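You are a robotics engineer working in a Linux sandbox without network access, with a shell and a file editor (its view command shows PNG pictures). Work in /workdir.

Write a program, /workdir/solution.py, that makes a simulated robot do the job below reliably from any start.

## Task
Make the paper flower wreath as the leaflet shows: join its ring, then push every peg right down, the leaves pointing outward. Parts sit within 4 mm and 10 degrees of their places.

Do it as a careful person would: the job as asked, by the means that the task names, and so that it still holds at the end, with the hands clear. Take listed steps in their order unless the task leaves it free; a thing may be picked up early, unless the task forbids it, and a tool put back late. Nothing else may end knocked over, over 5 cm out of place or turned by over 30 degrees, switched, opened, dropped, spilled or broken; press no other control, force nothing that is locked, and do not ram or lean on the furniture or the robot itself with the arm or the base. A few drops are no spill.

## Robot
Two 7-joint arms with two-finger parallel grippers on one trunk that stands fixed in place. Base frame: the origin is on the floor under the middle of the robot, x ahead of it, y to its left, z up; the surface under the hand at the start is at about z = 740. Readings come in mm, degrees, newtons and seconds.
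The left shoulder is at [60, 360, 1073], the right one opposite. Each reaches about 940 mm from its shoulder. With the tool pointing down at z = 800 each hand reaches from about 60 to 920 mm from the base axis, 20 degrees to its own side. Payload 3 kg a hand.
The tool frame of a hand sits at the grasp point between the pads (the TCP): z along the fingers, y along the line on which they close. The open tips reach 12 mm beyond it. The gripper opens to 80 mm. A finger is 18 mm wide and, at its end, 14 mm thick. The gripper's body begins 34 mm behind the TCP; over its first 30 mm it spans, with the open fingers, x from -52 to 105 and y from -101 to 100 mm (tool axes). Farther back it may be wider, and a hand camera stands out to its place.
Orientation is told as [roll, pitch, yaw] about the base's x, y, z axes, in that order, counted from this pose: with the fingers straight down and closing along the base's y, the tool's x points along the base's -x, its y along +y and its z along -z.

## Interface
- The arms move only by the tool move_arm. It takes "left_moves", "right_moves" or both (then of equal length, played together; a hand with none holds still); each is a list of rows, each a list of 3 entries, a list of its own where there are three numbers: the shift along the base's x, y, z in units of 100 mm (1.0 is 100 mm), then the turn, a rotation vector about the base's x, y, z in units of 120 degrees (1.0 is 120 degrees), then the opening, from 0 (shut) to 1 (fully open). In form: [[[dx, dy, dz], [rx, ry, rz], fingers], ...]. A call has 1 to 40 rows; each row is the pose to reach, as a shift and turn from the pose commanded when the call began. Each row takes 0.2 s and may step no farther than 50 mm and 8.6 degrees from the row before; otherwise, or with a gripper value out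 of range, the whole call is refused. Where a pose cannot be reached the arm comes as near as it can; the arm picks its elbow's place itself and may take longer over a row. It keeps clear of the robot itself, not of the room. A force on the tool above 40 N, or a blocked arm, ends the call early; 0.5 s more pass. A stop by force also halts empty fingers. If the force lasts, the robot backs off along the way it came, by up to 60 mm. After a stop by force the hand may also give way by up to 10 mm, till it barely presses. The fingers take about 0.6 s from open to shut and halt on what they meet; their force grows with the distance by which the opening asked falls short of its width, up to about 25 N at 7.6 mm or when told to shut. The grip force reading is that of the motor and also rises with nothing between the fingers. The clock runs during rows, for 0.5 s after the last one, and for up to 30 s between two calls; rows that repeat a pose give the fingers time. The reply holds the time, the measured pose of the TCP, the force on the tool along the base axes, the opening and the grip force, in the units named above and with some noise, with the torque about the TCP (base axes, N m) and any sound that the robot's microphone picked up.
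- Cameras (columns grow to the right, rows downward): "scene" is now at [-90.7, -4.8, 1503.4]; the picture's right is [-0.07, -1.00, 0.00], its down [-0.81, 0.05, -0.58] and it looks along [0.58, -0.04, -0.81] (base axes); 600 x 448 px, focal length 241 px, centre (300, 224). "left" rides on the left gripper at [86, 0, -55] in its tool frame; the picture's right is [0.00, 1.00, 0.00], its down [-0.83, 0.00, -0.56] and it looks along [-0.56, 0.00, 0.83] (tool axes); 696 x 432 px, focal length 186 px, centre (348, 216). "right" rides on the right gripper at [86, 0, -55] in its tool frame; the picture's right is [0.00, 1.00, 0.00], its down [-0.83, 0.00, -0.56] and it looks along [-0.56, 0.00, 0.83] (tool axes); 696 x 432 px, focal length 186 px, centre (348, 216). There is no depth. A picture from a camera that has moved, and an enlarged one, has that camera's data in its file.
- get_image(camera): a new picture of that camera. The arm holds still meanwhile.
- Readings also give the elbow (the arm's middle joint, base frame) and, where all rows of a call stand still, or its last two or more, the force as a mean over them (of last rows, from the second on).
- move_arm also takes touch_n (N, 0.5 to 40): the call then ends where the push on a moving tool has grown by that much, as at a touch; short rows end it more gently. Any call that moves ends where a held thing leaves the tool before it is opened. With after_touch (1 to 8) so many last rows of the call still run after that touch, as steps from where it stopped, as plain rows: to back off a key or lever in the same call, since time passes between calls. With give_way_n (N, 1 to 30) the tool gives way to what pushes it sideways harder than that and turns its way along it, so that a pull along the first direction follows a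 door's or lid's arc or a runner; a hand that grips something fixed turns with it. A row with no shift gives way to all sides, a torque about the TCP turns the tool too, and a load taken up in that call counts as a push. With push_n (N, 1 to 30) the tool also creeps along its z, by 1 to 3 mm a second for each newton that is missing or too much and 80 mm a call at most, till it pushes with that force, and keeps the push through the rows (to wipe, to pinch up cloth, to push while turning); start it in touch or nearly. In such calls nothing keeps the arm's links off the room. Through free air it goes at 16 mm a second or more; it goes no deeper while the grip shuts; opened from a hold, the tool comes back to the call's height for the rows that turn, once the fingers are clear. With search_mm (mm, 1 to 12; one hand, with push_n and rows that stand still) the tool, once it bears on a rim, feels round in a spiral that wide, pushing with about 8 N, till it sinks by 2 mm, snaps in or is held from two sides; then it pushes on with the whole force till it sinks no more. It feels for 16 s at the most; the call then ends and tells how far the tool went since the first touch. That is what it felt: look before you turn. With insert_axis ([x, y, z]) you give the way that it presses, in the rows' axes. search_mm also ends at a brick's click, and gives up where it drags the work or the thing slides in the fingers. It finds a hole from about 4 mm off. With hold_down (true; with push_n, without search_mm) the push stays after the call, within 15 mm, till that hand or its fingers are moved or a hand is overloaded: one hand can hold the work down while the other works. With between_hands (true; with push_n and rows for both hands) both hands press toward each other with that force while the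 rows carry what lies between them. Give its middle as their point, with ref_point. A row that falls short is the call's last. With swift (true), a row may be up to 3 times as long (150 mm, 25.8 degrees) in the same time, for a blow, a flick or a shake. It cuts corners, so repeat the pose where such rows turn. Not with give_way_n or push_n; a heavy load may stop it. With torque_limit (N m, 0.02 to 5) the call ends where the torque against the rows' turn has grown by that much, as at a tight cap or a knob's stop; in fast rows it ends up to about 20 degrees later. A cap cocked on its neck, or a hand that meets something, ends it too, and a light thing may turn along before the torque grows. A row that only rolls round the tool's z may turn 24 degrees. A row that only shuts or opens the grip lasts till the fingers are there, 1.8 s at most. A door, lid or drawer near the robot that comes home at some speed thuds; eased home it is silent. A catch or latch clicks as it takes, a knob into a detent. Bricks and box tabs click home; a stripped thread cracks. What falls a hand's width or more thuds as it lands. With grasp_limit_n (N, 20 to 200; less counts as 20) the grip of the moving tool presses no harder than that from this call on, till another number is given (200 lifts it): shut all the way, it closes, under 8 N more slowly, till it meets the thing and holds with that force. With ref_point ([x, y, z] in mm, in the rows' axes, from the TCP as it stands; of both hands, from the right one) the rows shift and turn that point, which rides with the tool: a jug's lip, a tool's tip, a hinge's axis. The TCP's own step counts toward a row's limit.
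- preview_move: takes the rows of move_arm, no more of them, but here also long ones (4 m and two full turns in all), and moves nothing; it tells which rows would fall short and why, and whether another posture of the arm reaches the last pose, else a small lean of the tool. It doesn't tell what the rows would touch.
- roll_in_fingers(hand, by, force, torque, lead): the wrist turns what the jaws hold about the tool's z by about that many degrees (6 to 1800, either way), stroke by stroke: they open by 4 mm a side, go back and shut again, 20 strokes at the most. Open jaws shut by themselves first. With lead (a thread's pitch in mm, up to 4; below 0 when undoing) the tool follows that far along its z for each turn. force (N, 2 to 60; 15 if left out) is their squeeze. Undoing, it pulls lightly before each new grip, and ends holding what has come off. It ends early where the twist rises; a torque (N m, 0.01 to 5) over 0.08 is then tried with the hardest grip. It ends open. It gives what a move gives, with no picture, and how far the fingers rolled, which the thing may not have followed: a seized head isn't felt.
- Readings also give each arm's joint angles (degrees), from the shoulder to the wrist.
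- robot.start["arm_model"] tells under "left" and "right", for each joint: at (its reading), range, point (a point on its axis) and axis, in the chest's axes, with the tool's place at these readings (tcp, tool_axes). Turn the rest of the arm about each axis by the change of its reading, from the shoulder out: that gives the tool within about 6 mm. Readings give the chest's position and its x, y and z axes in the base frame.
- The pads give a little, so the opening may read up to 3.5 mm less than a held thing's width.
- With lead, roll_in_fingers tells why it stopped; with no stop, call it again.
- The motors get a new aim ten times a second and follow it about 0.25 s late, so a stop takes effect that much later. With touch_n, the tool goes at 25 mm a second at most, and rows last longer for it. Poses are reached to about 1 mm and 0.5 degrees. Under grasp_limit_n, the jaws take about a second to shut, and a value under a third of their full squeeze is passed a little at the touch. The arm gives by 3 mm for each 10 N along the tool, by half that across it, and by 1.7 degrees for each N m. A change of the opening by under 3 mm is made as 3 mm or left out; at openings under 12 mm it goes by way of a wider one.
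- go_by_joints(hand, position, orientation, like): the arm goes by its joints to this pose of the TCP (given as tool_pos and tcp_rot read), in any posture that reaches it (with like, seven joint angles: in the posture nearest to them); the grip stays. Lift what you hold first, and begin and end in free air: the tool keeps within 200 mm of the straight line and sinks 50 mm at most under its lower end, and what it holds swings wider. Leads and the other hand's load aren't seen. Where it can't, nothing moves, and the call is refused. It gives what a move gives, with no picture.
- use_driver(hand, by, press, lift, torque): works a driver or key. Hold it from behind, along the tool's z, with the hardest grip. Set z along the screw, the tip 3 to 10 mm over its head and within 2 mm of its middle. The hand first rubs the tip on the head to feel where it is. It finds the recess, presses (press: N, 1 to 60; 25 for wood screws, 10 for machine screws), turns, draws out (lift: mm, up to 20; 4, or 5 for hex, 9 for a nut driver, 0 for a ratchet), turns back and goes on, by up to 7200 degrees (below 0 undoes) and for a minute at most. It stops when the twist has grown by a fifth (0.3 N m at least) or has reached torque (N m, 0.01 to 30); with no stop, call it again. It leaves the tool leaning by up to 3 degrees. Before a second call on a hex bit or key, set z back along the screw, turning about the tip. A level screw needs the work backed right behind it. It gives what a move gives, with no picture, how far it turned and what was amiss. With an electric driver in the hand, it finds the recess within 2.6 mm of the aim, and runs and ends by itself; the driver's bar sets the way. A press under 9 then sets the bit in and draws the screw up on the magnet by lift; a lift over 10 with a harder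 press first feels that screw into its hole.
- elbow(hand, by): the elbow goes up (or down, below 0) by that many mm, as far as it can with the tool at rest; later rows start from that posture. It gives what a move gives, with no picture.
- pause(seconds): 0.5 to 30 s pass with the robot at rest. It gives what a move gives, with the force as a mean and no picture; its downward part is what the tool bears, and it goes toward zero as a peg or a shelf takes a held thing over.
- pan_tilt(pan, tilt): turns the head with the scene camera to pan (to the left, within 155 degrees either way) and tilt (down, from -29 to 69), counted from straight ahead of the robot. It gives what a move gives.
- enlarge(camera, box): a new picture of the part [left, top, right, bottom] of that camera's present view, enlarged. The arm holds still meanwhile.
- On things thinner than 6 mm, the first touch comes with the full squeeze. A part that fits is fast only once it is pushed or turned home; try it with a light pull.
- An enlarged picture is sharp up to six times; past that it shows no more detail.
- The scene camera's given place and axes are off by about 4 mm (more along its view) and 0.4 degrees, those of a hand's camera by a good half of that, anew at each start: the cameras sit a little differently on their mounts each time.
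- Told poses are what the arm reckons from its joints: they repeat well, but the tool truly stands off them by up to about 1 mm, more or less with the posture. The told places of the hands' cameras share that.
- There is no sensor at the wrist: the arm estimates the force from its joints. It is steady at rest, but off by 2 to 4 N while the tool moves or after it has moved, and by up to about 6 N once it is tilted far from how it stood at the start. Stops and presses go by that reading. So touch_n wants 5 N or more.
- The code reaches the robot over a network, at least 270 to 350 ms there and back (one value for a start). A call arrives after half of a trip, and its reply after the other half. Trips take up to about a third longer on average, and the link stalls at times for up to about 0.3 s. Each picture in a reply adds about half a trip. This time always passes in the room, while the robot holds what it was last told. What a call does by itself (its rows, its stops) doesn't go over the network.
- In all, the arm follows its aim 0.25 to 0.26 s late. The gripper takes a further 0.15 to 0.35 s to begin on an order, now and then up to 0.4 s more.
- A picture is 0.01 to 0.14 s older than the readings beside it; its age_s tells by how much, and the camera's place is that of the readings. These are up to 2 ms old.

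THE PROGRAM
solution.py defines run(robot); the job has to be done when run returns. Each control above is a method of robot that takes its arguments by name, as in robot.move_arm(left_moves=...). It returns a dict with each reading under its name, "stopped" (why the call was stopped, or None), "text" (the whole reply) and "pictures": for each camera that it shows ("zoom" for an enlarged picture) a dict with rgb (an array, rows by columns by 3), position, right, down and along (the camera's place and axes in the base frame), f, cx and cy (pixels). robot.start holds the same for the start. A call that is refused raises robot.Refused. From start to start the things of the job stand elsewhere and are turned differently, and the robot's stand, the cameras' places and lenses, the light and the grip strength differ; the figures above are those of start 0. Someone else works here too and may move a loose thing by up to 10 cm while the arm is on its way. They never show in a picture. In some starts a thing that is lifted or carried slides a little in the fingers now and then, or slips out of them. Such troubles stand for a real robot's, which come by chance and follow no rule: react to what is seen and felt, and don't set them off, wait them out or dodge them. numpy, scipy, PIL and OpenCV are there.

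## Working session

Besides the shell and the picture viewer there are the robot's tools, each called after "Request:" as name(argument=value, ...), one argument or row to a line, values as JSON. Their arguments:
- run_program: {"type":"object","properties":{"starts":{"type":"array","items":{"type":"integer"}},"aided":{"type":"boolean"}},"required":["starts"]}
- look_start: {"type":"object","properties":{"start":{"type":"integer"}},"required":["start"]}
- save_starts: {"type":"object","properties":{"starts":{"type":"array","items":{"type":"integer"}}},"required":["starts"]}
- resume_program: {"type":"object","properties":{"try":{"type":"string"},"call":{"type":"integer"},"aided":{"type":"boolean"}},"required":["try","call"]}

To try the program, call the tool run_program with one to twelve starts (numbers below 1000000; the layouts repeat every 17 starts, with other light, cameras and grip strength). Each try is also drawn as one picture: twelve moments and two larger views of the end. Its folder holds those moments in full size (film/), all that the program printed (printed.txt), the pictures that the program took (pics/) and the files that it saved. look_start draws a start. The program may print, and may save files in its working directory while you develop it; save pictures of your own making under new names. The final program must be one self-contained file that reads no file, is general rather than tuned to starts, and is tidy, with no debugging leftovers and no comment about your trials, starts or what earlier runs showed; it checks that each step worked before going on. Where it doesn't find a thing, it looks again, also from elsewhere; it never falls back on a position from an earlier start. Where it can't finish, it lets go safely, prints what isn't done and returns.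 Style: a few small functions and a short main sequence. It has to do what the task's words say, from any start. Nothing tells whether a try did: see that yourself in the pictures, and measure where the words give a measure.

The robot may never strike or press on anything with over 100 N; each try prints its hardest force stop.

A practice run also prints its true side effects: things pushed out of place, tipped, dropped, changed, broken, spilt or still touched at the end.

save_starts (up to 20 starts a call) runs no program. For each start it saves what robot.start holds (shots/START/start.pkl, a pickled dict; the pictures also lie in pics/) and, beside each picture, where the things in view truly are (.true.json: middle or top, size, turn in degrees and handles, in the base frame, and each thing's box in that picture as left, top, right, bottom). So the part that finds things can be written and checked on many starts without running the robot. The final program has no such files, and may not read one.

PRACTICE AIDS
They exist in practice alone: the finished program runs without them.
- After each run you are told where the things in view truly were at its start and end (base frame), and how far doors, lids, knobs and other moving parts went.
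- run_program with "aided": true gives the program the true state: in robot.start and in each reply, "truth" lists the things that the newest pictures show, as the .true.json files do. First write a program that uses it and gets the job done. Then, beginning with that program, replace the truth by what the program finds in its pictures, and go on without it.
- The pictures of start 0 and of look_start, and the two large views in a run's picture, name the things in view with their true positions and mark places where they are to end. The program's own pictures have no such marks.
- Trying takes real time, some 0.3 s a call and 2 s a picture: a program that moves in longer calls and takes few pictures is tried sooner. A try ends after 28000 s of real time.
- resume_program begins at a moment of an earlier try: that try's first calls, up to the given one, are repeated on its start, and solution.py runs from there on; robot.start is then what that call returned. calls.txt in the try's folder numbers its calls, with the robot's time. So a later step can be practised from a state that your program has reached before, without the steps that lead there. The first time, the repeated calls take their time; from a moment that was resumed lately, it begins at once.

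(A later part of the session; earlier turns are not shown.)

```bash
cd /workdir; ls runs/003_start0 runs/003_start0/*/; cat runs/003_start0/calls.txt; grep -v -E "^(left|right|chest|head)" runs/003_start0/printed.txt
```

```text
runs/003_start0:
calls.txt
film
film.png
pics
printed.txt
solution.py

runs/003_start0/film/:
00_0s.png
01_6s.png
02_6s.png
03_6s.png
04_6s.png
05_12s.png
06_12s.png
07_19s.png
08_19s.png
09_24s.png
10_24s.png
11_25s.png

runs/003_start0/pics/:
000_left.json
000_left.png
000_right.json
000_right.png
000_scene.json
000_scene.png
004_scene.json
004_scene.png
005_zoom.json
005_zoom.png
006_zoom.json
006_zoom.png
007_zoom.json
007_zoom.png
010_right.json
010_right.png
011_zoom.json
011_zoom.png
013_right.json
013_right.png
016_right.json
016_right.png
018_left.json
018_left.png
021_left.json
021_left.png
1 2.1 s move_arm
2 5.5 s move_arm
3 5.9 s get_image
4 6.3 s enlarge
5 6.9 s enlarge
6 7.3 s enlarge
7 12.2 s move_arm
8 12.6 s get_image
9 13.1 s enlarge
10 15.8 s move_arm
11 16.1 s get_image
12 18.9 s move_arm
13 19.2 s get_image
14 21.8 s move_arm
15 22.1 s get_image
16 24.1 s move_arm
17 24.5 s get_image
t: 2.1
[]
t: 5.5
[]
taken
4.98 times; it has an f, cx and cy of its own
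{'position': array([ -90.7,   -4.8, 1503.4]), 'right': array([-0.0655, -0.9979,  0.    ]), 'down': array([-0.8108,  0.0532, -0.5828]), 'along': array([ 0.5816, -0.0381, -0.8126]), 'f': 1200.9, 'cx': 424.4, 'cy': 617.2, 'age_s': 0.048, 'rgb': (448, 600, 3)}
t: 12.2
[]
{'position': array([ 5.6460e+02, -1.0000e+00,  1.0058e+03]), 'right': array([-1.6e-03,  1.0e+00,  2.0e-04]), 'down': array([0.8268, 0.0012, 0.5625]), 'along': array([ 0.5625,  0.0011, -0.8268]), 'f': 335.1, 'cx': 344.4, 'cy': 208.8, 'age_s': 0.025, 'rgb': (432, 696, 3)}
t: 15.8
[]
t: 18.9
[]
t: 21.8
[]
t: 24.1
[]
```

View /workdir/runs/003_start0/film.png

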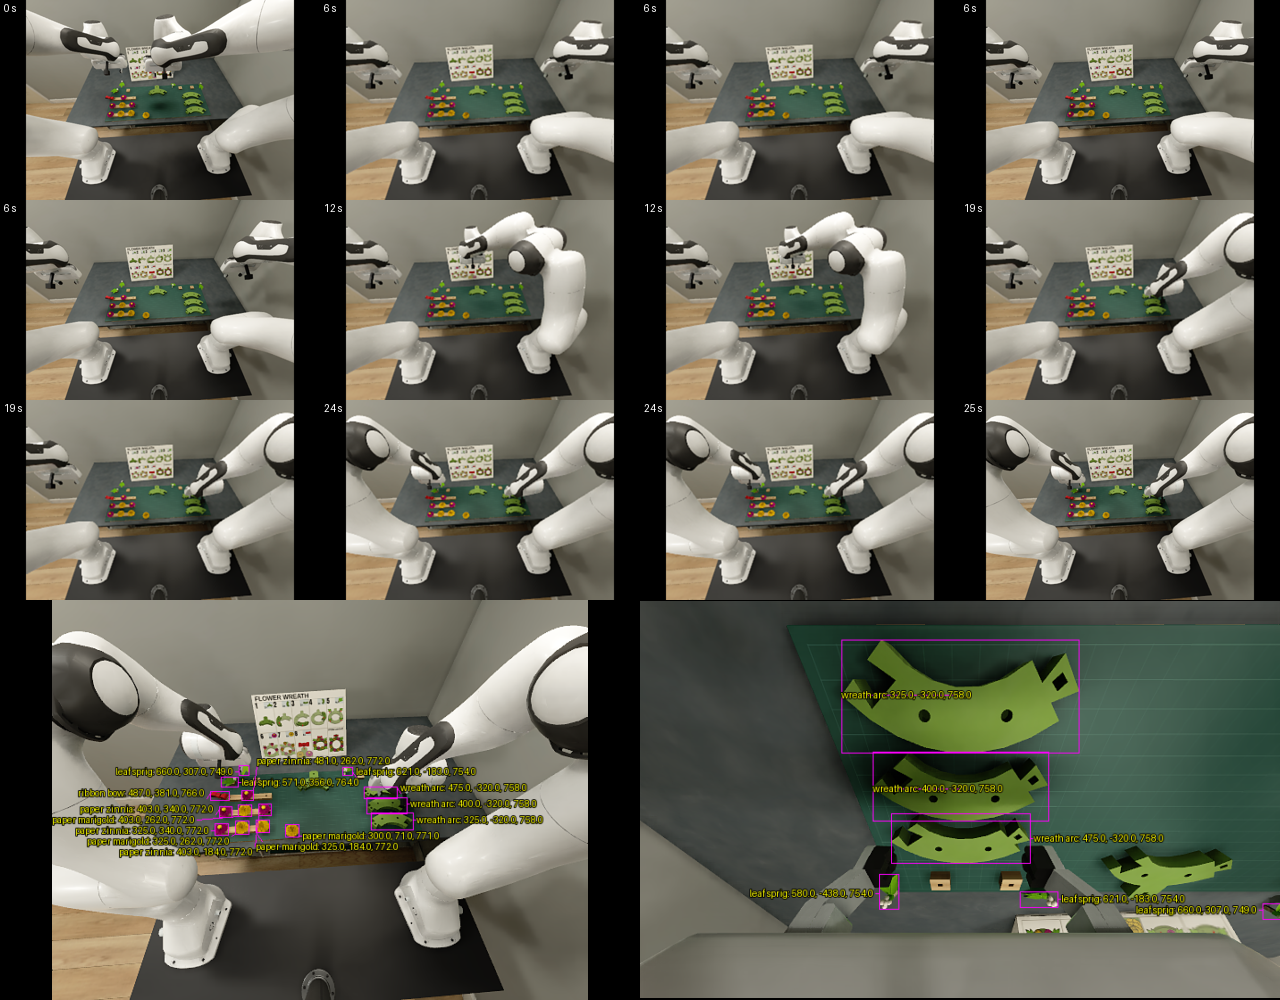

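View /workdir/runs/003_start0/pics/005_zoom.png

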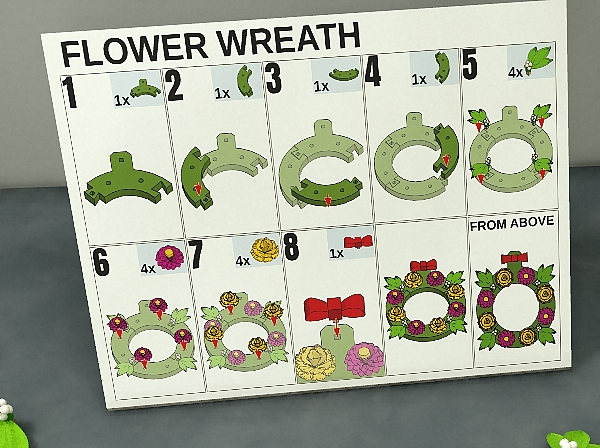

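View /workdir/runs/003_start0/pics/011_zoom.png

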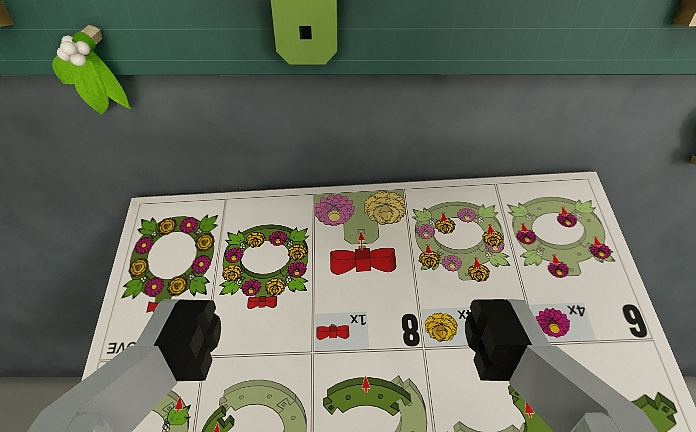

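View /workdir/runs/003_start0/pics/006_zoom.png

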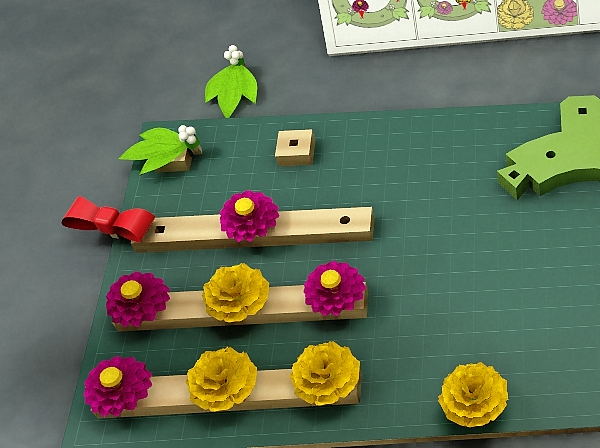

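View /workdir/runs/003_start0/pics/013_right.png

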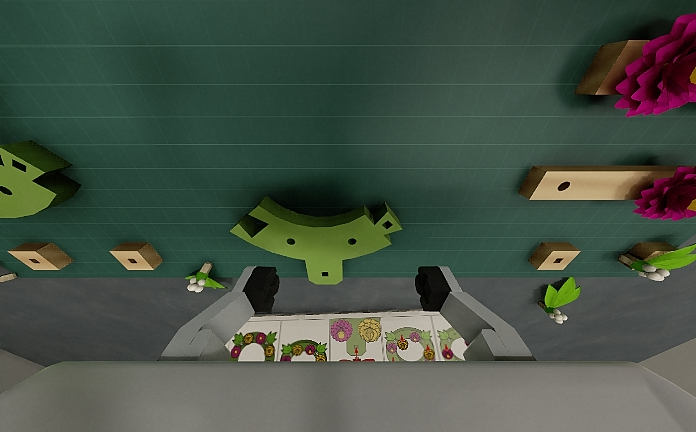

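View /workdir/runs/003_start0/pics/018_left.png

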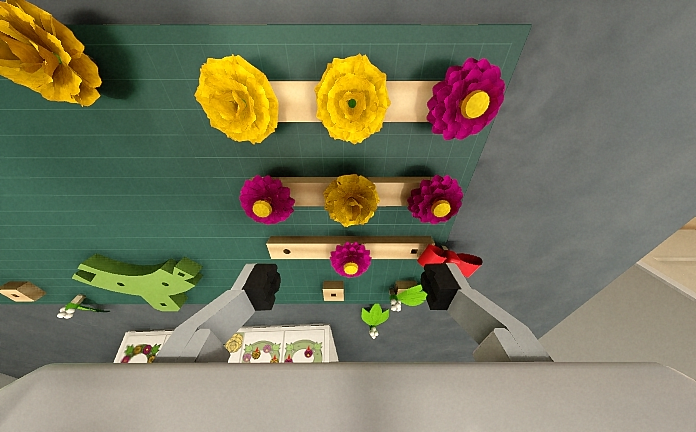

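View /workdir/runs/003_start0/pics/021_left.png

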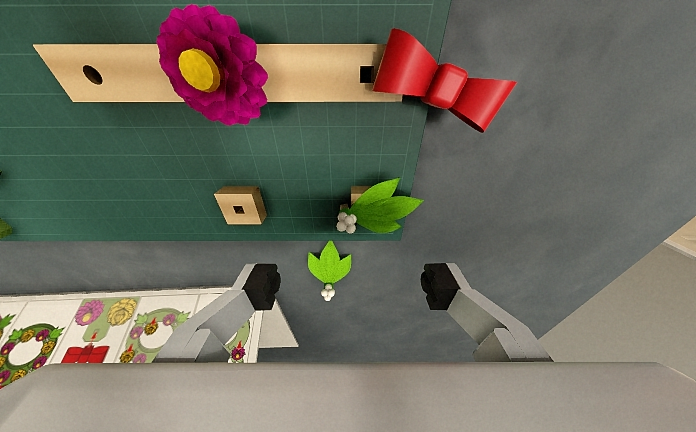

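```bash
mkdir -p /workdir/dev; cd /workdir; cat > dev/base.py <<'EOF'
import numpy as np, pickle
from scipy.spatial.transform import Rotation as Rot
from PIL import Image
class Bot:
    def __init__(s, robot):
        s.r = robot; s.st = robot.start; s.grip={'left':1.0,'right':1.0}; s.n=0
    def pose(s, h):
        return np.array(s.st[h+'_tool_pos']), Rot.from_euler('xyz', s.st[h+'_tcp_rot'], degrees=True)
    def go(s, h, pos, rot=None, grip=None, step=40, **kw):
        p0, R0 = s.pose(h)
        R1 = R0 if rot is None else (rot if isinstance(rot, Rot) else Rot.from_euler('xyz', rot, degrees=True))
        if grip is not None: s.grip[h]=grip
        d = np.array(pos) - p0
        rv = (R1*R0.inv()).as_rotvec(degrees=True)
        n = int(max(1, np.ceil(np.linalg.norm(d)/step), np.ceil(np.linalg.norm(rv)/8)))
        n = min(n,39)
        rows = [[list(d*(i+1)/n/100), list(rv*(i+1)/n/120), s.grip[h]] for i in range(n)]
        rows.append(rows[-1])
        s.st = s.r.move_arm(**{h+'_moves': rows}, **kw)
        print(h, 't',s.st['t'], np.round(pos,1), '->', s.st[h+'_tool_pos'], s.st[h+'_tcp_rot'], 'F', s.st[h+'_contact_force'], 'gap', s.st[h+'_finger_gap'], s.st[h+'_gripper_force'], s.st['stopped'])
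        return s.st
    def pic(s, cam, name=None):
        r = s.r.get_image(camera=cam); p = r['pictures'][cam]; p['truth']=r.get('truth'); s.last=p
        if name: s.save(p, name)
        return p
    def save(s,p,name):
        pickle.dump(p, open(name+'.pkl','wb')); Image.fromarray(p['rgb']).save(name+'.png')
    def zoom(s, cam, P, rad, name=None):
        p = s.last
        d = np.array(P)-p['position']; z = d@p['along']
        u = p['cx']+p['f']*(d@p['right'])/z; v = p['cy']+p['f']*(d@p['down'])/z
        H,W = p['rgb'].shape[:2]
        hh = max(p['f']*rad/z, H/12); ww = hh*W/H
        u = np.clip(u, ww, W-ww); v=np.clip(v,hh,H-hh)
        r = s.r.enlarge(camera=cam, box=[int(u-ww),int(v-hh),int(u+ww),int(v+hh)])
        q = r['pictures']['zoom']; q['truth']=r.get('truth')
        if name: s.save(q,name)
        return q
EOF
cat dev/base.py > solution.py; cat >> solution.py <<'EOF'
def run(robot):
    b = Bot(robot)
    b.go('left', [400, 500, 1050]); b.go('right', [560, -10, 1000])
    b.go('right', [600, -10, 960],[0,-25,0])
    b.pic('right','leaflet')
    for i,(y) in enumerate([130,60,-10,-80,-150]):
        b.zoom('right',[745,y,790],45,f'lf_lo{i}')
        b.zoom('right',[790,y,870],45,f'lf_hi{i}')
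    b.go('right', [560, -10, 960],[0,0,0])
    b.go('right', [640, -10, 860],[0,0,0]); b.pic('right','hang'); b.zoom('right',[560,0,767],60,'hang_z')
    b.go('right', [485, -320, 860],[0,0,0]); b.pic('right','arc'); b.zoom('right',[400,-320,767],60,'arc_z')
    b.go('right', [520, -183, 860],[0,0,0])
    b.go('right', [560, -183, 775],[0,0,0]); b.pic('right','spr'); b.zoom('right',[621,-183,760],35,'spr_z')
    b.go('right', [480, -80, 860],[0,0,0])
    b.go('right', [480, -80, 775],[0,0,0]); b.pic('right','spr2'); b.zoom('right',[621,-183,760],35,'spr2_z'); b.zoom('right',[560,0,760],45,'hang_side')
    b.go('right', [400, -40, 860],[0,0,0])
    b.go('right', [330, -40, 860],[0,0,90])
    b.go('right', [300, -10, 775],[0,0,90]); b.pic('right','mar'); b.zoom('right',[300,71,771],30,'mar_z');b.zoom('right',[403,184,771],30,'zin_z')
    b.go('right', [400, 60, 775],[0,0,90]); b.pic('right','zin'); b.zoom('right',[403,184,771],30,'zin_z2')
    b.go('right', [400, 0, 900],[0,0,90]); b.go('right', [400, -300, 1000],[0,0,0])
    b.go('left', [490, 480, 900],[0,0,-90]); b.go('left', [490, 470, 770],[0,0,-90]); b.pic('left','bow'); b.zoom('left',[487,381,766],30,'bow_z');  b.zoom('left',[571,356,766],30,'spr3_z'); b.zoom('left',[660,307,750],30,'spr4_z')
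    b.go('left', [490, 480, 900],[0,0,0]); b.go('left', [420, 480, 770],[0,0,0]); b.pic('left','bow2'); b.zoom('left',[487,381,766],30,'bow2_z');
    b.go('left', [490, 480, 900],[0,0,0])
EOF
```

```text
(no output)
```

Request:
run_program(
  starts=[0],
  aided=true,
)

```text
start 0: the program ran to its end; ended at 67 s after 52 calls; force stops 0; side effects: none; picture: runs/004_start0/film.png
truly, at the start (base frame, mm): wreath arc middle [325.0, -320.0, 758.0], turned -90.0 degrees; wreath arc middle [400.0, -320.0, 758.0], turned -90.0 degrees; wreath arc middle [475.0, -320.0, 758.0], turned -90.0 degrees; leaf sprig middle [571.0, 356.0, 764.0], turned 101.0 degrees; leaf sprig middle [660.0, 307.0, 749.0], turned 176.0 degrees; leaf sprig middle [621.0, -183.0, 754.0], turned -25.0 degrees; leaf sprig middle [580.0, -438.0, 754.0], turned -175.0 degrees; paper zinnia middle [325.0, 340.0, 772.0], turned -90.0 degrees; paper marigold middle [325.0, 262.0, 772.0], turned -90.0 degrees; paper zinnia middle [403.0, 340.0, 772.0], turned -90.0 degrees; paper marigold middle [325.0, 184.0, 772.0], turned -90.0 degrees; paper zinnia middle [403.0, 184.0, 772.0], turned -90.0 degrees; paper marigold middle [403.0, 262.0, 772.0], turned -90.0 degrees; paper zinnia middle [481.0, 262.0, 772.0], turned -90.0 degrees; paper marigold middle [300.0, 71.0, 771.0], turned -49.0 degrees; ribbon bow middle [487.0, 381.0, 766.0], turned -107.0 degrees
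truly, at the end (base frame, mm): wreath arc middle [325.0, -320.0, 758.0], turned -90.0 degrees; wreath arc middle [400.0, -320.0, 758.0], turned -90.0 degrees; wreath arc middle [475.0, -320.0, 758.0], turned -90.0 degrees; leaf sprig middle [571.0, 356.0, 764.0], turned 101.0 degrees; leaf sprig middle [660.0, 307.0, 749.0], turned 176.0 degrees; leaf sprig middle [621.0, -183.0, 754.0], turned -25.0 degrees; leaf sprig middle [580.0, -438.0, 754.0], turned -175.0 degrees; paper zinnia middle [325.0, 340.0, 772.0], turned -90.0 degrees; paper marigold middle [325.0, 262.0, 772.0], turned -90.0 degrees; paper zinnia middle [403.0, 340.0, 772.0], turned -90.0 degrees; paper marigold middle [325.0, 184.0, 772.0], turned -90.0 degrees; paper zinnia middle [403.0, 184.0, 772.0], turned -90.0 degrees; paper marigold middle [403.0, 262.0, 772.0], turned -90.0 degrees; paper zinnia middle [481.0, 262.0, 772.0], turned -90.0 degrees; paper marigold middle [300.0, 71.0, 771.0], turned -49.0 degrees; ribbon bow middle [487.0, 381.0, 766.0], turned -107.0 degrees
left t 2.3 [ 400  500 1050] -> [400.0, 499.5, 1049.6] [-0.1, 0.0, 0.0] F [1.2, 0.5, -1.6] gap 79.9 0.0 None
right t 4.3 [ 560  -10 1000] -> [560.5, -10.1, 999.0] [0.0, 0.1, 0.0] F [-2.9, -0.1, 1.5] gap 79.9 0.0 None
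right t 6.2 [600 -10 960] -> [599.6, -10.4, 960.7] [0.1, -25.1, 0.1] F [-1.0, -0.5, 0.4] gap 79.9 0.0 None
right t 15.1 [560 -10 960] -> [560.0, -8.9, 959.9] [-0.4, 0.0, 0.0] F [-0.7, 0.7, 1.5] gap 79.9 0.1 None
right t 17.0 [640 -10 860] -> [639.6, -10.5, 860.3] [0.3, 0.0, 0.0] F [-2.0, -0.5, -0.6] gap 79.9 0.1 None
right t 21.1 [ 485 -320  860] -> [485.0, -320.6, 859.9] [0.1, -0.2, 0.0] F [-0.8, 0.1, 0.6] gap 79.9 0.1 None
right t 24.4 [ 520 -183  860] -> [520.6, -182.3, 859.7] [-0.2, 0.0, -0.1] F [-2.2, 0.7, 0.9] gap 79.9 0.1 None
right t 26.3 [ 560 -183  775] -> [559.4, -183.6, 775.1] [-0.2, 0.4, -0.1] F [-1.0, 0.3, -0.5] gap 79.9 0.0 None
right t 29.5 [480 -80 860] -> [480.1, -79.1, 860.1] [0.0, -0.1, 0.2] F [-1.6, -0.7, 0.1] gap 79.9 0.2 None
right t 31.1 [480 -80 775] -> [480.1, -80.3, 774.8] [0.0, 0.0, 0.2] F [-1.8, -0.3, 1.0] gap 79.9 0.0 None
right t 35.1 [400 -40 860] -> [400.0, -40.3, 860.4] [0.1, -0.1, -0.4] F [-1.7, -0.2, 1.6] gap 79.9 0.1 None
right t 38.6 [330 -40 860] -> [329.6, -39.5, 859.9] [0.0, -0.2, 90.0] F [-0.6, 1.3, 0.6] gap 79.9 0.1 None
right t 40.3 [300 -10 775] -> [300.3, -11.1, 775.0] [0.2, 0.4, 90.3] F [-2.2, -1.0, 0.3] gap 79.9 0.1 None
right t 44.0 [400  60 775] -> [400.0, 60.6, 774.5] [0.2, 0.0, 89.8] F [-1.1, 1.0, -1.2] gap 79.9 0.0 None
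right t 47.2 [400   0 900] -> [400.1, 0.1, 900.1] [-0.4, -0.2, 90.0] F [-2.4, 0.5, 0.3] gap 79.9 0.1 None
right t 50.6 [ 400 -300 1000] -> [400.0, -300.0, 1000.5] [0.1, 0.2, 0.1] F [-1.5, -0.2, 0.8] gap 79.9 0.0 None
left t 54.1 [490 480 900] -> [489.9, 480.4, 900.0] [0.1, -0.1, -90.2] F [0.1, 1.4, -2.7] gap 79.9 0.1 None
left t 55.9 [490 470 770] -> [490.3, 469.3, 770.3] [-0.1, -0.1, -89.6] F [1.4, -0.3, -0.5] gap 79.9 0.1 None
left t 62.0 [490 480 900] -> [489.9, 480.9, 900.1] [0.1, 0.3, -0.3] F [1.4, 1.4, -3.7] gap 79.9 0.0 None
left t 63.9 [420 480 770] -> [419.6, 480.2, 769.9] [0.0, -0.1, 0.1] F [2.6, 1.7, -1.7] gap 79.9 0.0 None
left t 67.2 [490 480 900] -> [490.8, 479.6, 899.7] [0.0, -0.1, 0.1] F [1.7, 0.1, -1.8] gap 79.9 0.1 None
```

```bash
cd /workdir; ls runs/004_start0; cat > dev/mont.py <<'EOF'
import sys
from PIL import Image, ImageDraw
def mont(out, files, cols=2, w=None, rot=False):
    ims=[Image.open(f).convert('RGB') for f in files]
    if rot: ims=[i.rotate(180) for i in ims]
    if w: ims=[i.resize((w,int(i.height*w/i.width)),Image.LANCZOS) for i in ims]
    W=max(i.width for i in ims); H=max(i.height for i in ims)
    rows=(len(ims)+cols-1)//cols
    M=Image.new('RGB',(W*cols,H*rows))
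    for k,i in enumerate(ims):
        M.paste(i,((k%cols)*W,(k//cols)*H)); ImageDraw.Draw(M).text(((k%cols)*W+3,(k//cols)*H+3),files[k].split('/')[-1],fill=(255,255,0))
    M.save(out)
if __name__=='__main__':
    a=sys.argv[1:]; kw={}
    while a[0].startswith('-'):
        if a[0]=='-r': kw['rot']=True; a=a[1:]
        elif a[0]=='-c': kw['cols']=int(a[1]); a=a[2:]
        elif a[0]=='-w': kw['w']=int(a[1]); a=a[2:]
    mont(a[0],a[1:],**kw)
EOF
cd runs/004_start0; python3 ../../dev/mont.py -r -c 3 -w 520 /tmp/a.png lf_lo0.png lf_lo1.png lf_lo2.png lf_lo3.png lf_lo4.png leaflet.png;  python3 ../../dev/mont.py -r /tmp/b.png spr_z.png spr2_z.png spr3_z.png spr4_z.png; python3 ../../dev/mont.py -r /tmp/c.png mar_z.png zin_z2.png bow_z.png bow2_z.png;  python3 ../../dev/mont.py -r /tmp/d.png hang_z.png arc_z.png hang_side.png hang.png
```

```text
arc.pkl
arc.png
arc_z.pkl
arc_z.png
bow.pkl
bow.png
bow2.pkl
bow2.png
bow2_z.pkl
bow2_z.png
bow_z.pkl
bow_z.png
calls.txt
film
film.png
hang.pkl
hang.png
hang_side.pkl
hang_side.png
hang_z.pkl
hang_z.png
leaflet.pkl
leaflet.png
lf_hi0.pkl
lf_hi0.png
lf_hi1.pkl
lf_hi1.png
lf_hi2.pkl
lf_hi2.png
lf_hi3.pkl
lf_hi3.png
lf_hi4.pkl
lf_hi4.png
lf_lo0.pkl
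lf_lo0.png
lf_lo1.pkl
lf_lo1.png
lf_lo2.pkl
lf_lo2.png
lf_lo3.pkl
lf_lo3.png
lf_lo4.pkl
lf_lo4.png
mar.pkl
mar.png
mar_z.pkl
mar_z.png
pics
printed.txt
solution.py
spr.pkl
spr.png
spr2.pkl
spr2.png
spr2_z.pkl
spr2_z.png
spr3_z.pkl
spr3_z.png
spr4_z.pkl
spr4_z.png
spr_z.pkl
spr_z.png
zin.pkl
zin.png
zin_z.pkl
zin_z.png
zin_z2.pkl
zin_z2.png
```

View /tmp/a.png

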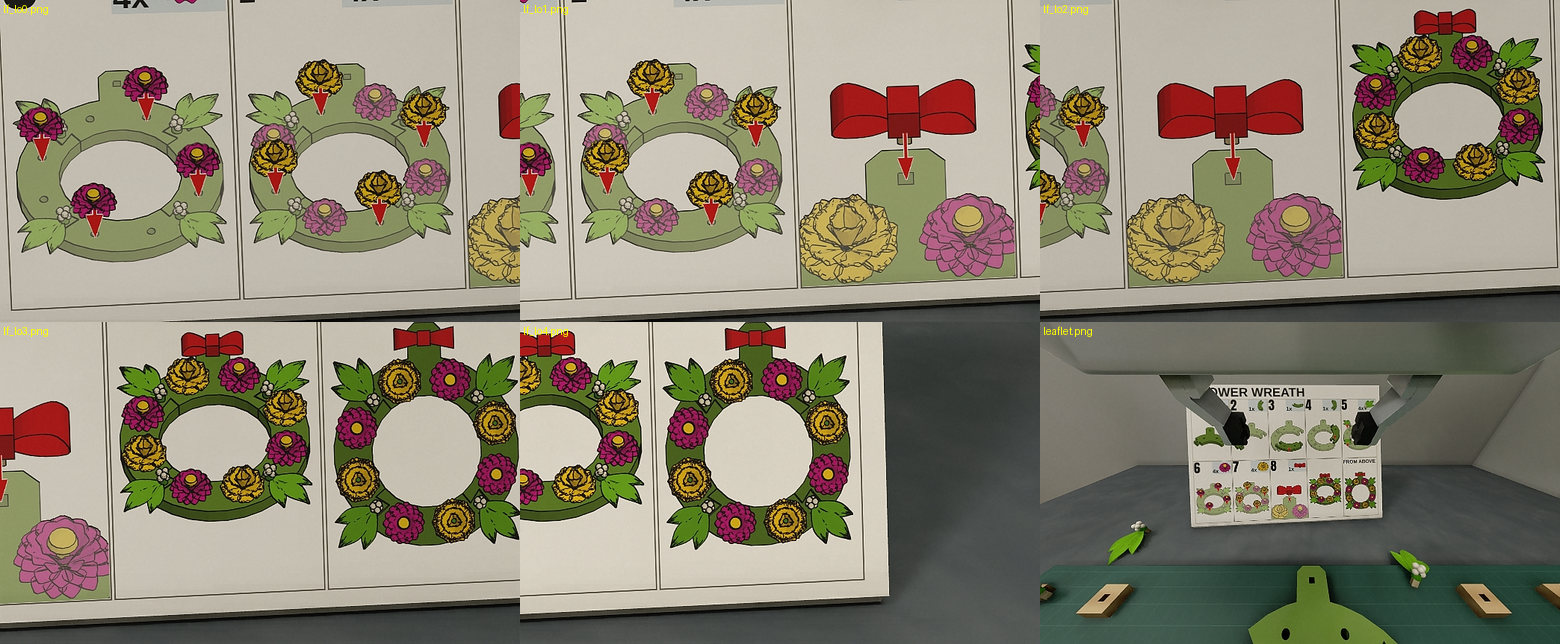

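View /tmp/b.png

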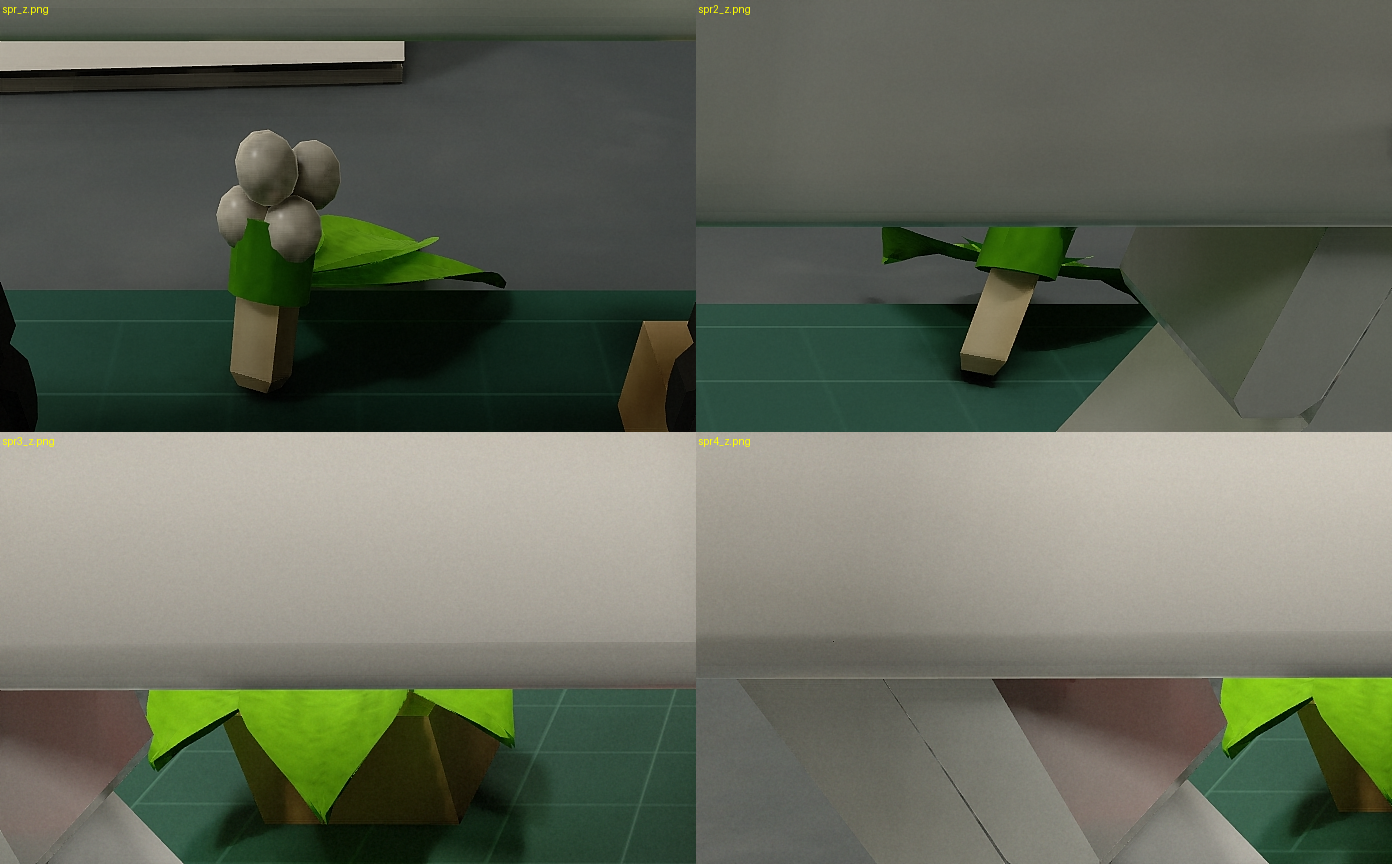

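View /tmp/c.png

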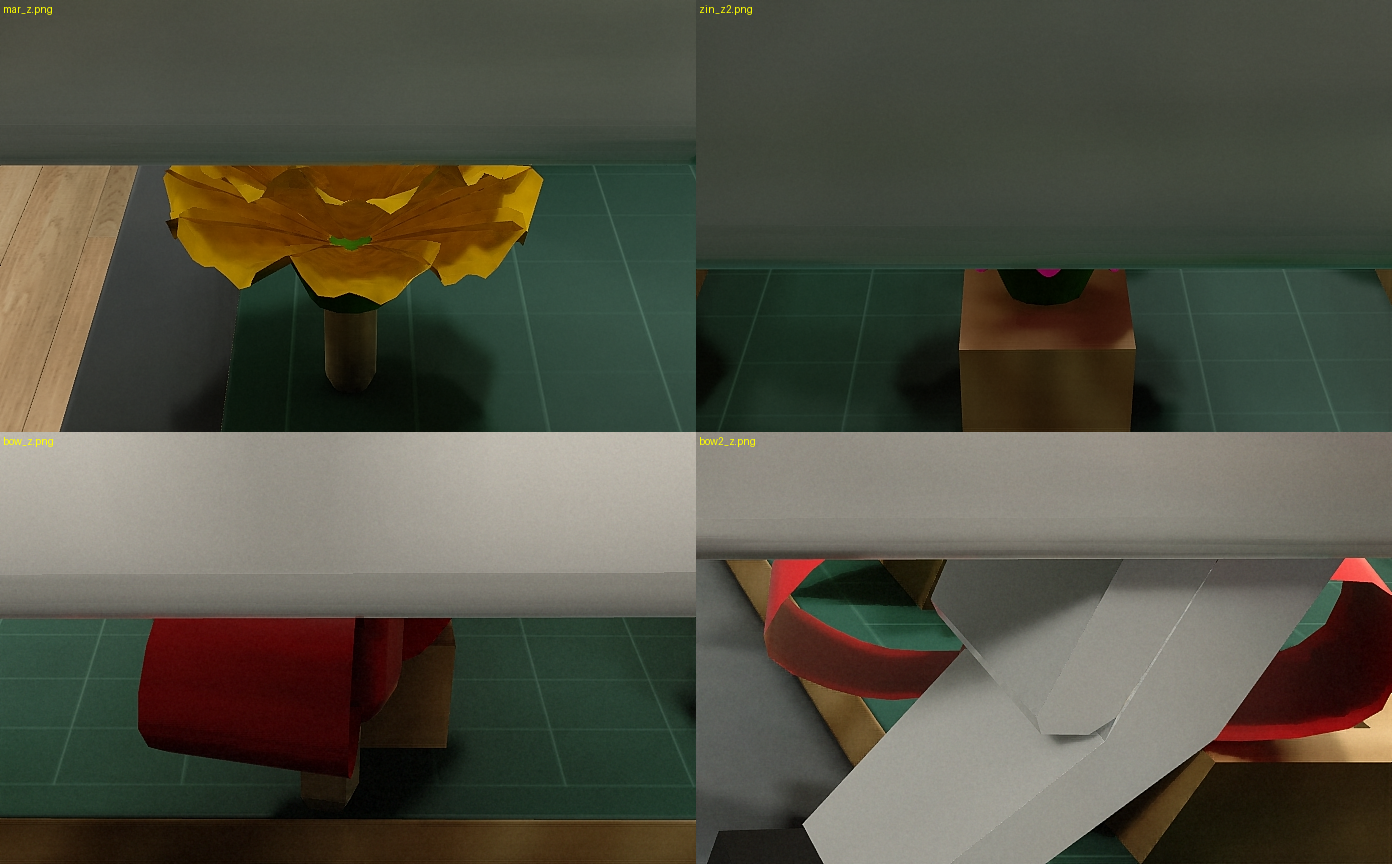

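View /tmp/d.png

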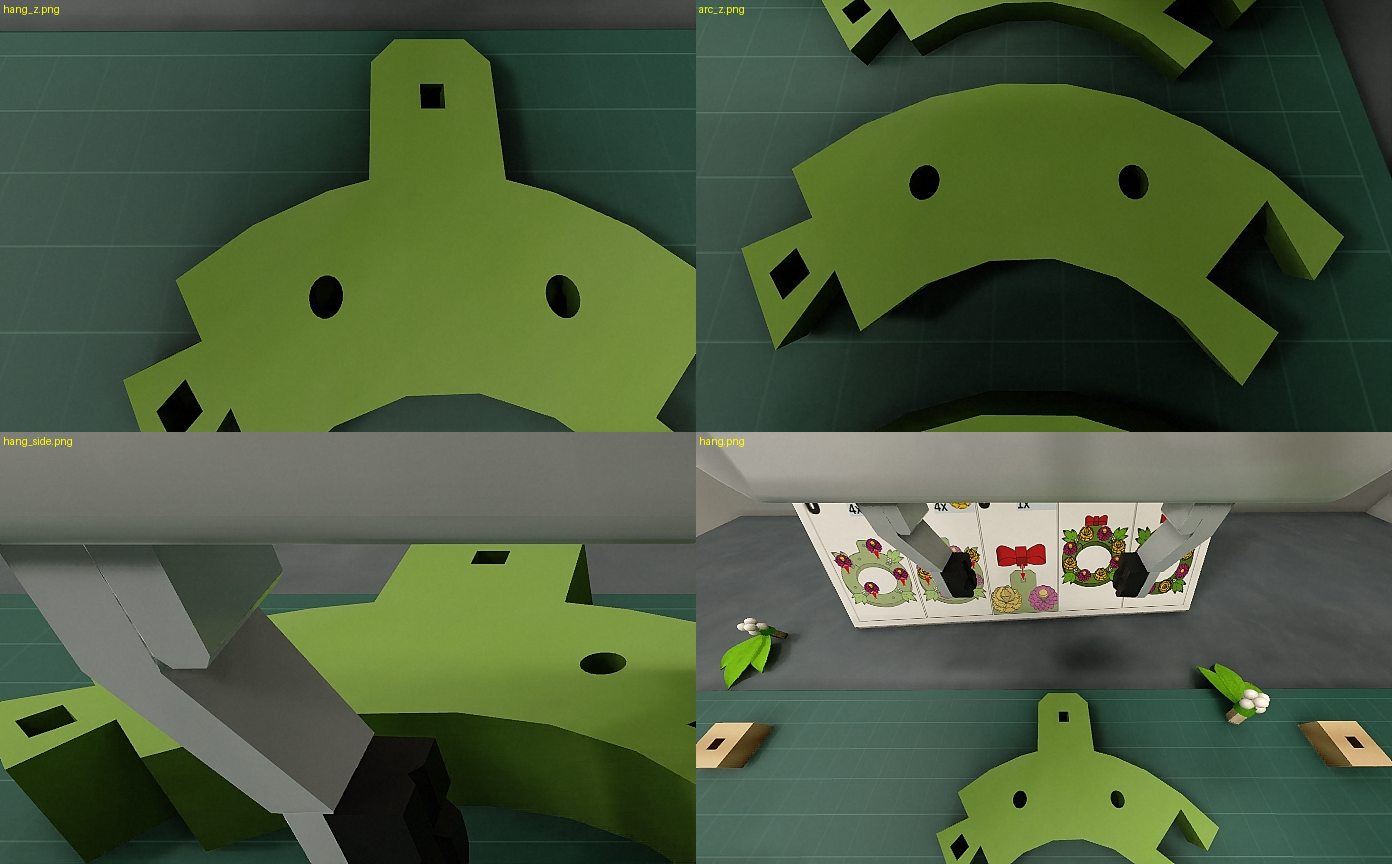

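```bash
cd /workdir; cat > dev/geo.py <<'EOF'
import numpy as np, cv2, pickle, json
from PIL import Image
def load(f):
    if f.endswith('.pkl'): return pickle.load(open(f,'rb'))
    f=f.replace('.png','').replace('.json','')
    d=json.load(open(f+'.json')); p={k:(np.array(v) if isinstance(v,list) else v) for k,v in d.items()}
    p['rgb']=np.array(Image.open(f+'.png').convert('RGB')); return p
def proj(p,P):
    d=np.asarray(P,float)-p['position']; z=d@p['along']
    return np.stack([p['cx']+p['f']*(d@p['right'])/z, p['cy']+p['f']*(d@p['down'])/z],-1)
def ray(p,uv):
    uv=np.asarray(uv,float)
    return p['along']+((uv[...,0]-p['cx'])/p['f'])[...,None]*p['right']+((uv[...,1]-p['cy'])/p['f'])[...,None]*p['down']
def onz(p,uv,z):
    r=ray(p,uv); return p['position']+r*((z-p['position'][2])/r[...,2])[...,None]
def rect(p,x0,x1,y0,y1,z,res):
    xs=np.arange(x1,x0,-res); ys=np.arange(y1,y0,-res)
    X,Y=np.meshgrid(xs,ys,indexing='ij'); uv=proj(p,np.stack([X,Y,np.full_like(X,z)],-1)).astype(np.float32)
    return cv2.remap(p['rgb'],uv[...,0]-0.5,uv[...,1]-0.5,cv2.INTER_CUBIC)
EOF
python3 - <<'EOF'
import sys; sys.path.insert(0,'dev')
from geo import *
ims=[]
for s in range(17):
    d=pickle.load(open(f'shots/{s}/start.pkl','rb'))
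    ims.append(np.rot90(d['pictures']['right']['rgb'],2)[60:,100:600])
ims.append(ims[0]*0)
for k in range(2):
    M=np.vstack([np.hstack(ims[9*k+3*i:9*k+3*i+3]) for i in range(3)]); Image.fromarray(M).save(f'/tmp/m{k}.png')
p=load('runs/004_start0/arc_z.pkl')
pts=np.array([[793,169],[812,217],[742,248],[776,349],[835,271],[861,331],[926,284],[989,261],[1054,259],[1117,277],[1178,315],[1242,385],[1278,333],[1206,278],[1267,201],[1314,280],[1344,237],[1273,174],[1204,127],[1135,99],[1065,84],[997,84],[929,98],[861,126],[924,182],[1133,182],[790,273],[796,248],[810,275],[783,299],[770,271]],float)
pts[:,0]=696-(pts[:,0]-696); pts[:,1]=432-pts[:,1]
P=onz(p,pts,767); print(np.round(P,1))
EOF
```

```text
[[ 412.9 -246.   767. ]
 [ 401.1 -255.1  767. ]
 [ 394.2 -238.3  767. ]
 [ 374.3 -254.3  767. ]
 [ 389.3 -264.7  767. ]
 [ 377.6 -274.4  767. ]
 [ 386.7 -289.2  767. ]
 [ 391.4 -305.3  767. ]
 [ 391.9 -322.6  767. ]
 [ 388.1 -339.1  767. ]
 [ 380.7 -353.8  767. ]
 [ 368.2 -366.9  767. ]
 [ 377.3 -378.1  767. ]
 [ 388.  -362.4  767. ]
 [ 405.  -383.3  767. ]
 [ 387.6 -390.6  767. ]
 [ 396.7 -401.9  767. ]
 [ 411.7 -386.9  767. ]
 [ 424.3 -369.3  767. ]
 [ 432.5 -349.   767. ]
 [ 437.1 -326.7  767. ]
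 [ 437.1 -304.6  767. ]
 [ 432.7 -283.1  767. ]
 [ 424.5 -263.3  767. ]
 [ 409.6 -285.1  767. ]
 [ 409.6 -345.7  767. ]
 [ 388.9 -253.   767. ]
 [ 394.2 -252.9  767. ]
 [ 388.5 -258.4  767. ]
 [ 383.6 -252.9  767. ]
 [ 389.3 -247.5  767. ]]
```

View /tmp/m0.png

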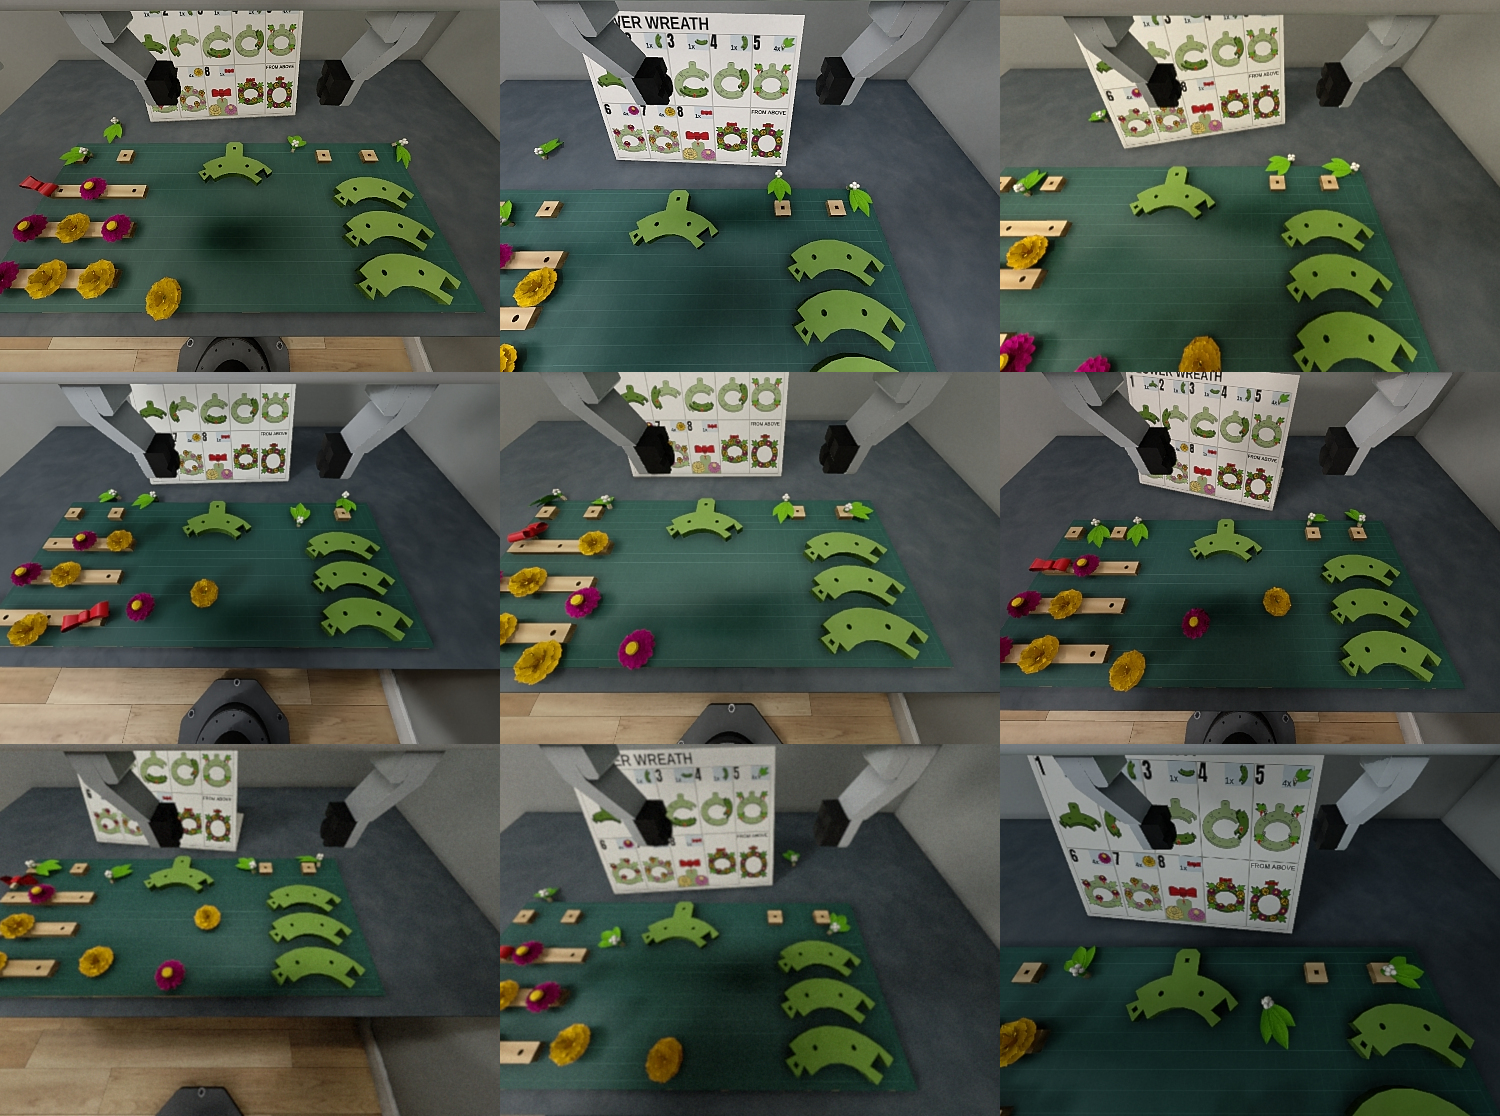

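```bash
cd /workdir; cat dev/base.py > solution.py; cat >> solution.py <<'EOF'
def show(b,name):
    # left hand shows what it holds to the right camera
    b.go('left',[450,120,1000],[0,0,0])
    for yaw in (0,90):
        b.go('left',[450,120,1000],[0,0,yaw])
        b.pic('right',f'{name}{yaw}'); b.zoom('right',[450,120,990],32,f'{name}{yaw}_z')
    b.pic('left',f'{name}_own'); b.zoom('left',[450,120,990],32,f'{name}_own_z')
    b.go('left',[450,120,1000],[0,0,0])
def run(robot):
    b = Bot(robot)
    b.go('right', [450, -200, 1000],[0,0,90]); 
    b.go('right', [450, -70, 1000],Rot.from_euler('z',90,degrees=True)*Rot.from_euler('y',-56,degrees=True))
    b.go('left',[450,160,1000],[0,0,0],grip=0.3)
    b.pic('right','grip0');b.zoom('right',[450,160,1040],110,'grip0_z')
    b.go('left',[450,160,1000],[0,0,90])
    b.pic('right','grip90');b.zoom('right',[450,160,1040],110,'grip90_z');b.zoom('right',[450,160,1010],35,'grip90_zz')
    b.go('right', [450, -20, 1000])
    # marigold
    b.go('left',[325,184,860],[0,0,0],grip=0.85); b.go('left',[325,184,784],step=15); b.go('left',[325,184,784],grip=0,grasp_limit_n=20); b.go('left',[325,184,784]); b.go('left',[325,184,860],step=10)
    show(b,'mar')
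    b.go('left',[325,184,860],[0,0,0]); b.go('left',[325,184,784],step=10,touch_n=8); b.go('left',[325,184,784],grip=0.85); b.go('left',[325,184,860])
    # zinnia
    b.go('left',[403,184,860],[0,0,0],grip=0.85); b.go('left',[403,184,784],step=15); b.go('left',[403,184,784],grip=0); b.go('left',[403,184,784]); b.go('left',[403,184,860],step=10)
    show(b,'zin')
    b.go('left',[403,184,860],[0,0,0]); b.go('left',[403,184,784],step=10,touch_n=8); b.go('left',[403,184,784],grip=0.85); b.go('left',[403,184,860])
    # bow
    b.go('left',[487,381,860],[0,0,73],grip=0.6); b.go('left',[487,381,776],step=15); b.go('left',[487,381,776],grip=0); b.go('left',[487,381,776]); b.go('left',[487,381,860],step=10)
    show(b,'bow')
    b.go('left',[487,381,860],[0,0,73]); b.go('left',[487,381,776],step=10,touch_n=8); b.go('left',[487,381,776],grip=0.6); b.go('left',[487,381,860])
    # sprig
    b.go('left',[576,330,860],[0,0,101],grip=0.5); b.go('left',[576,330,782],step=15); b.go('left',[576,330,782],grip=0); b.go('left',[576,330,782]); b.go('left',[576,330,860],step=10)
    show(b,'spr')
EOF
```

```text
(no output)
```

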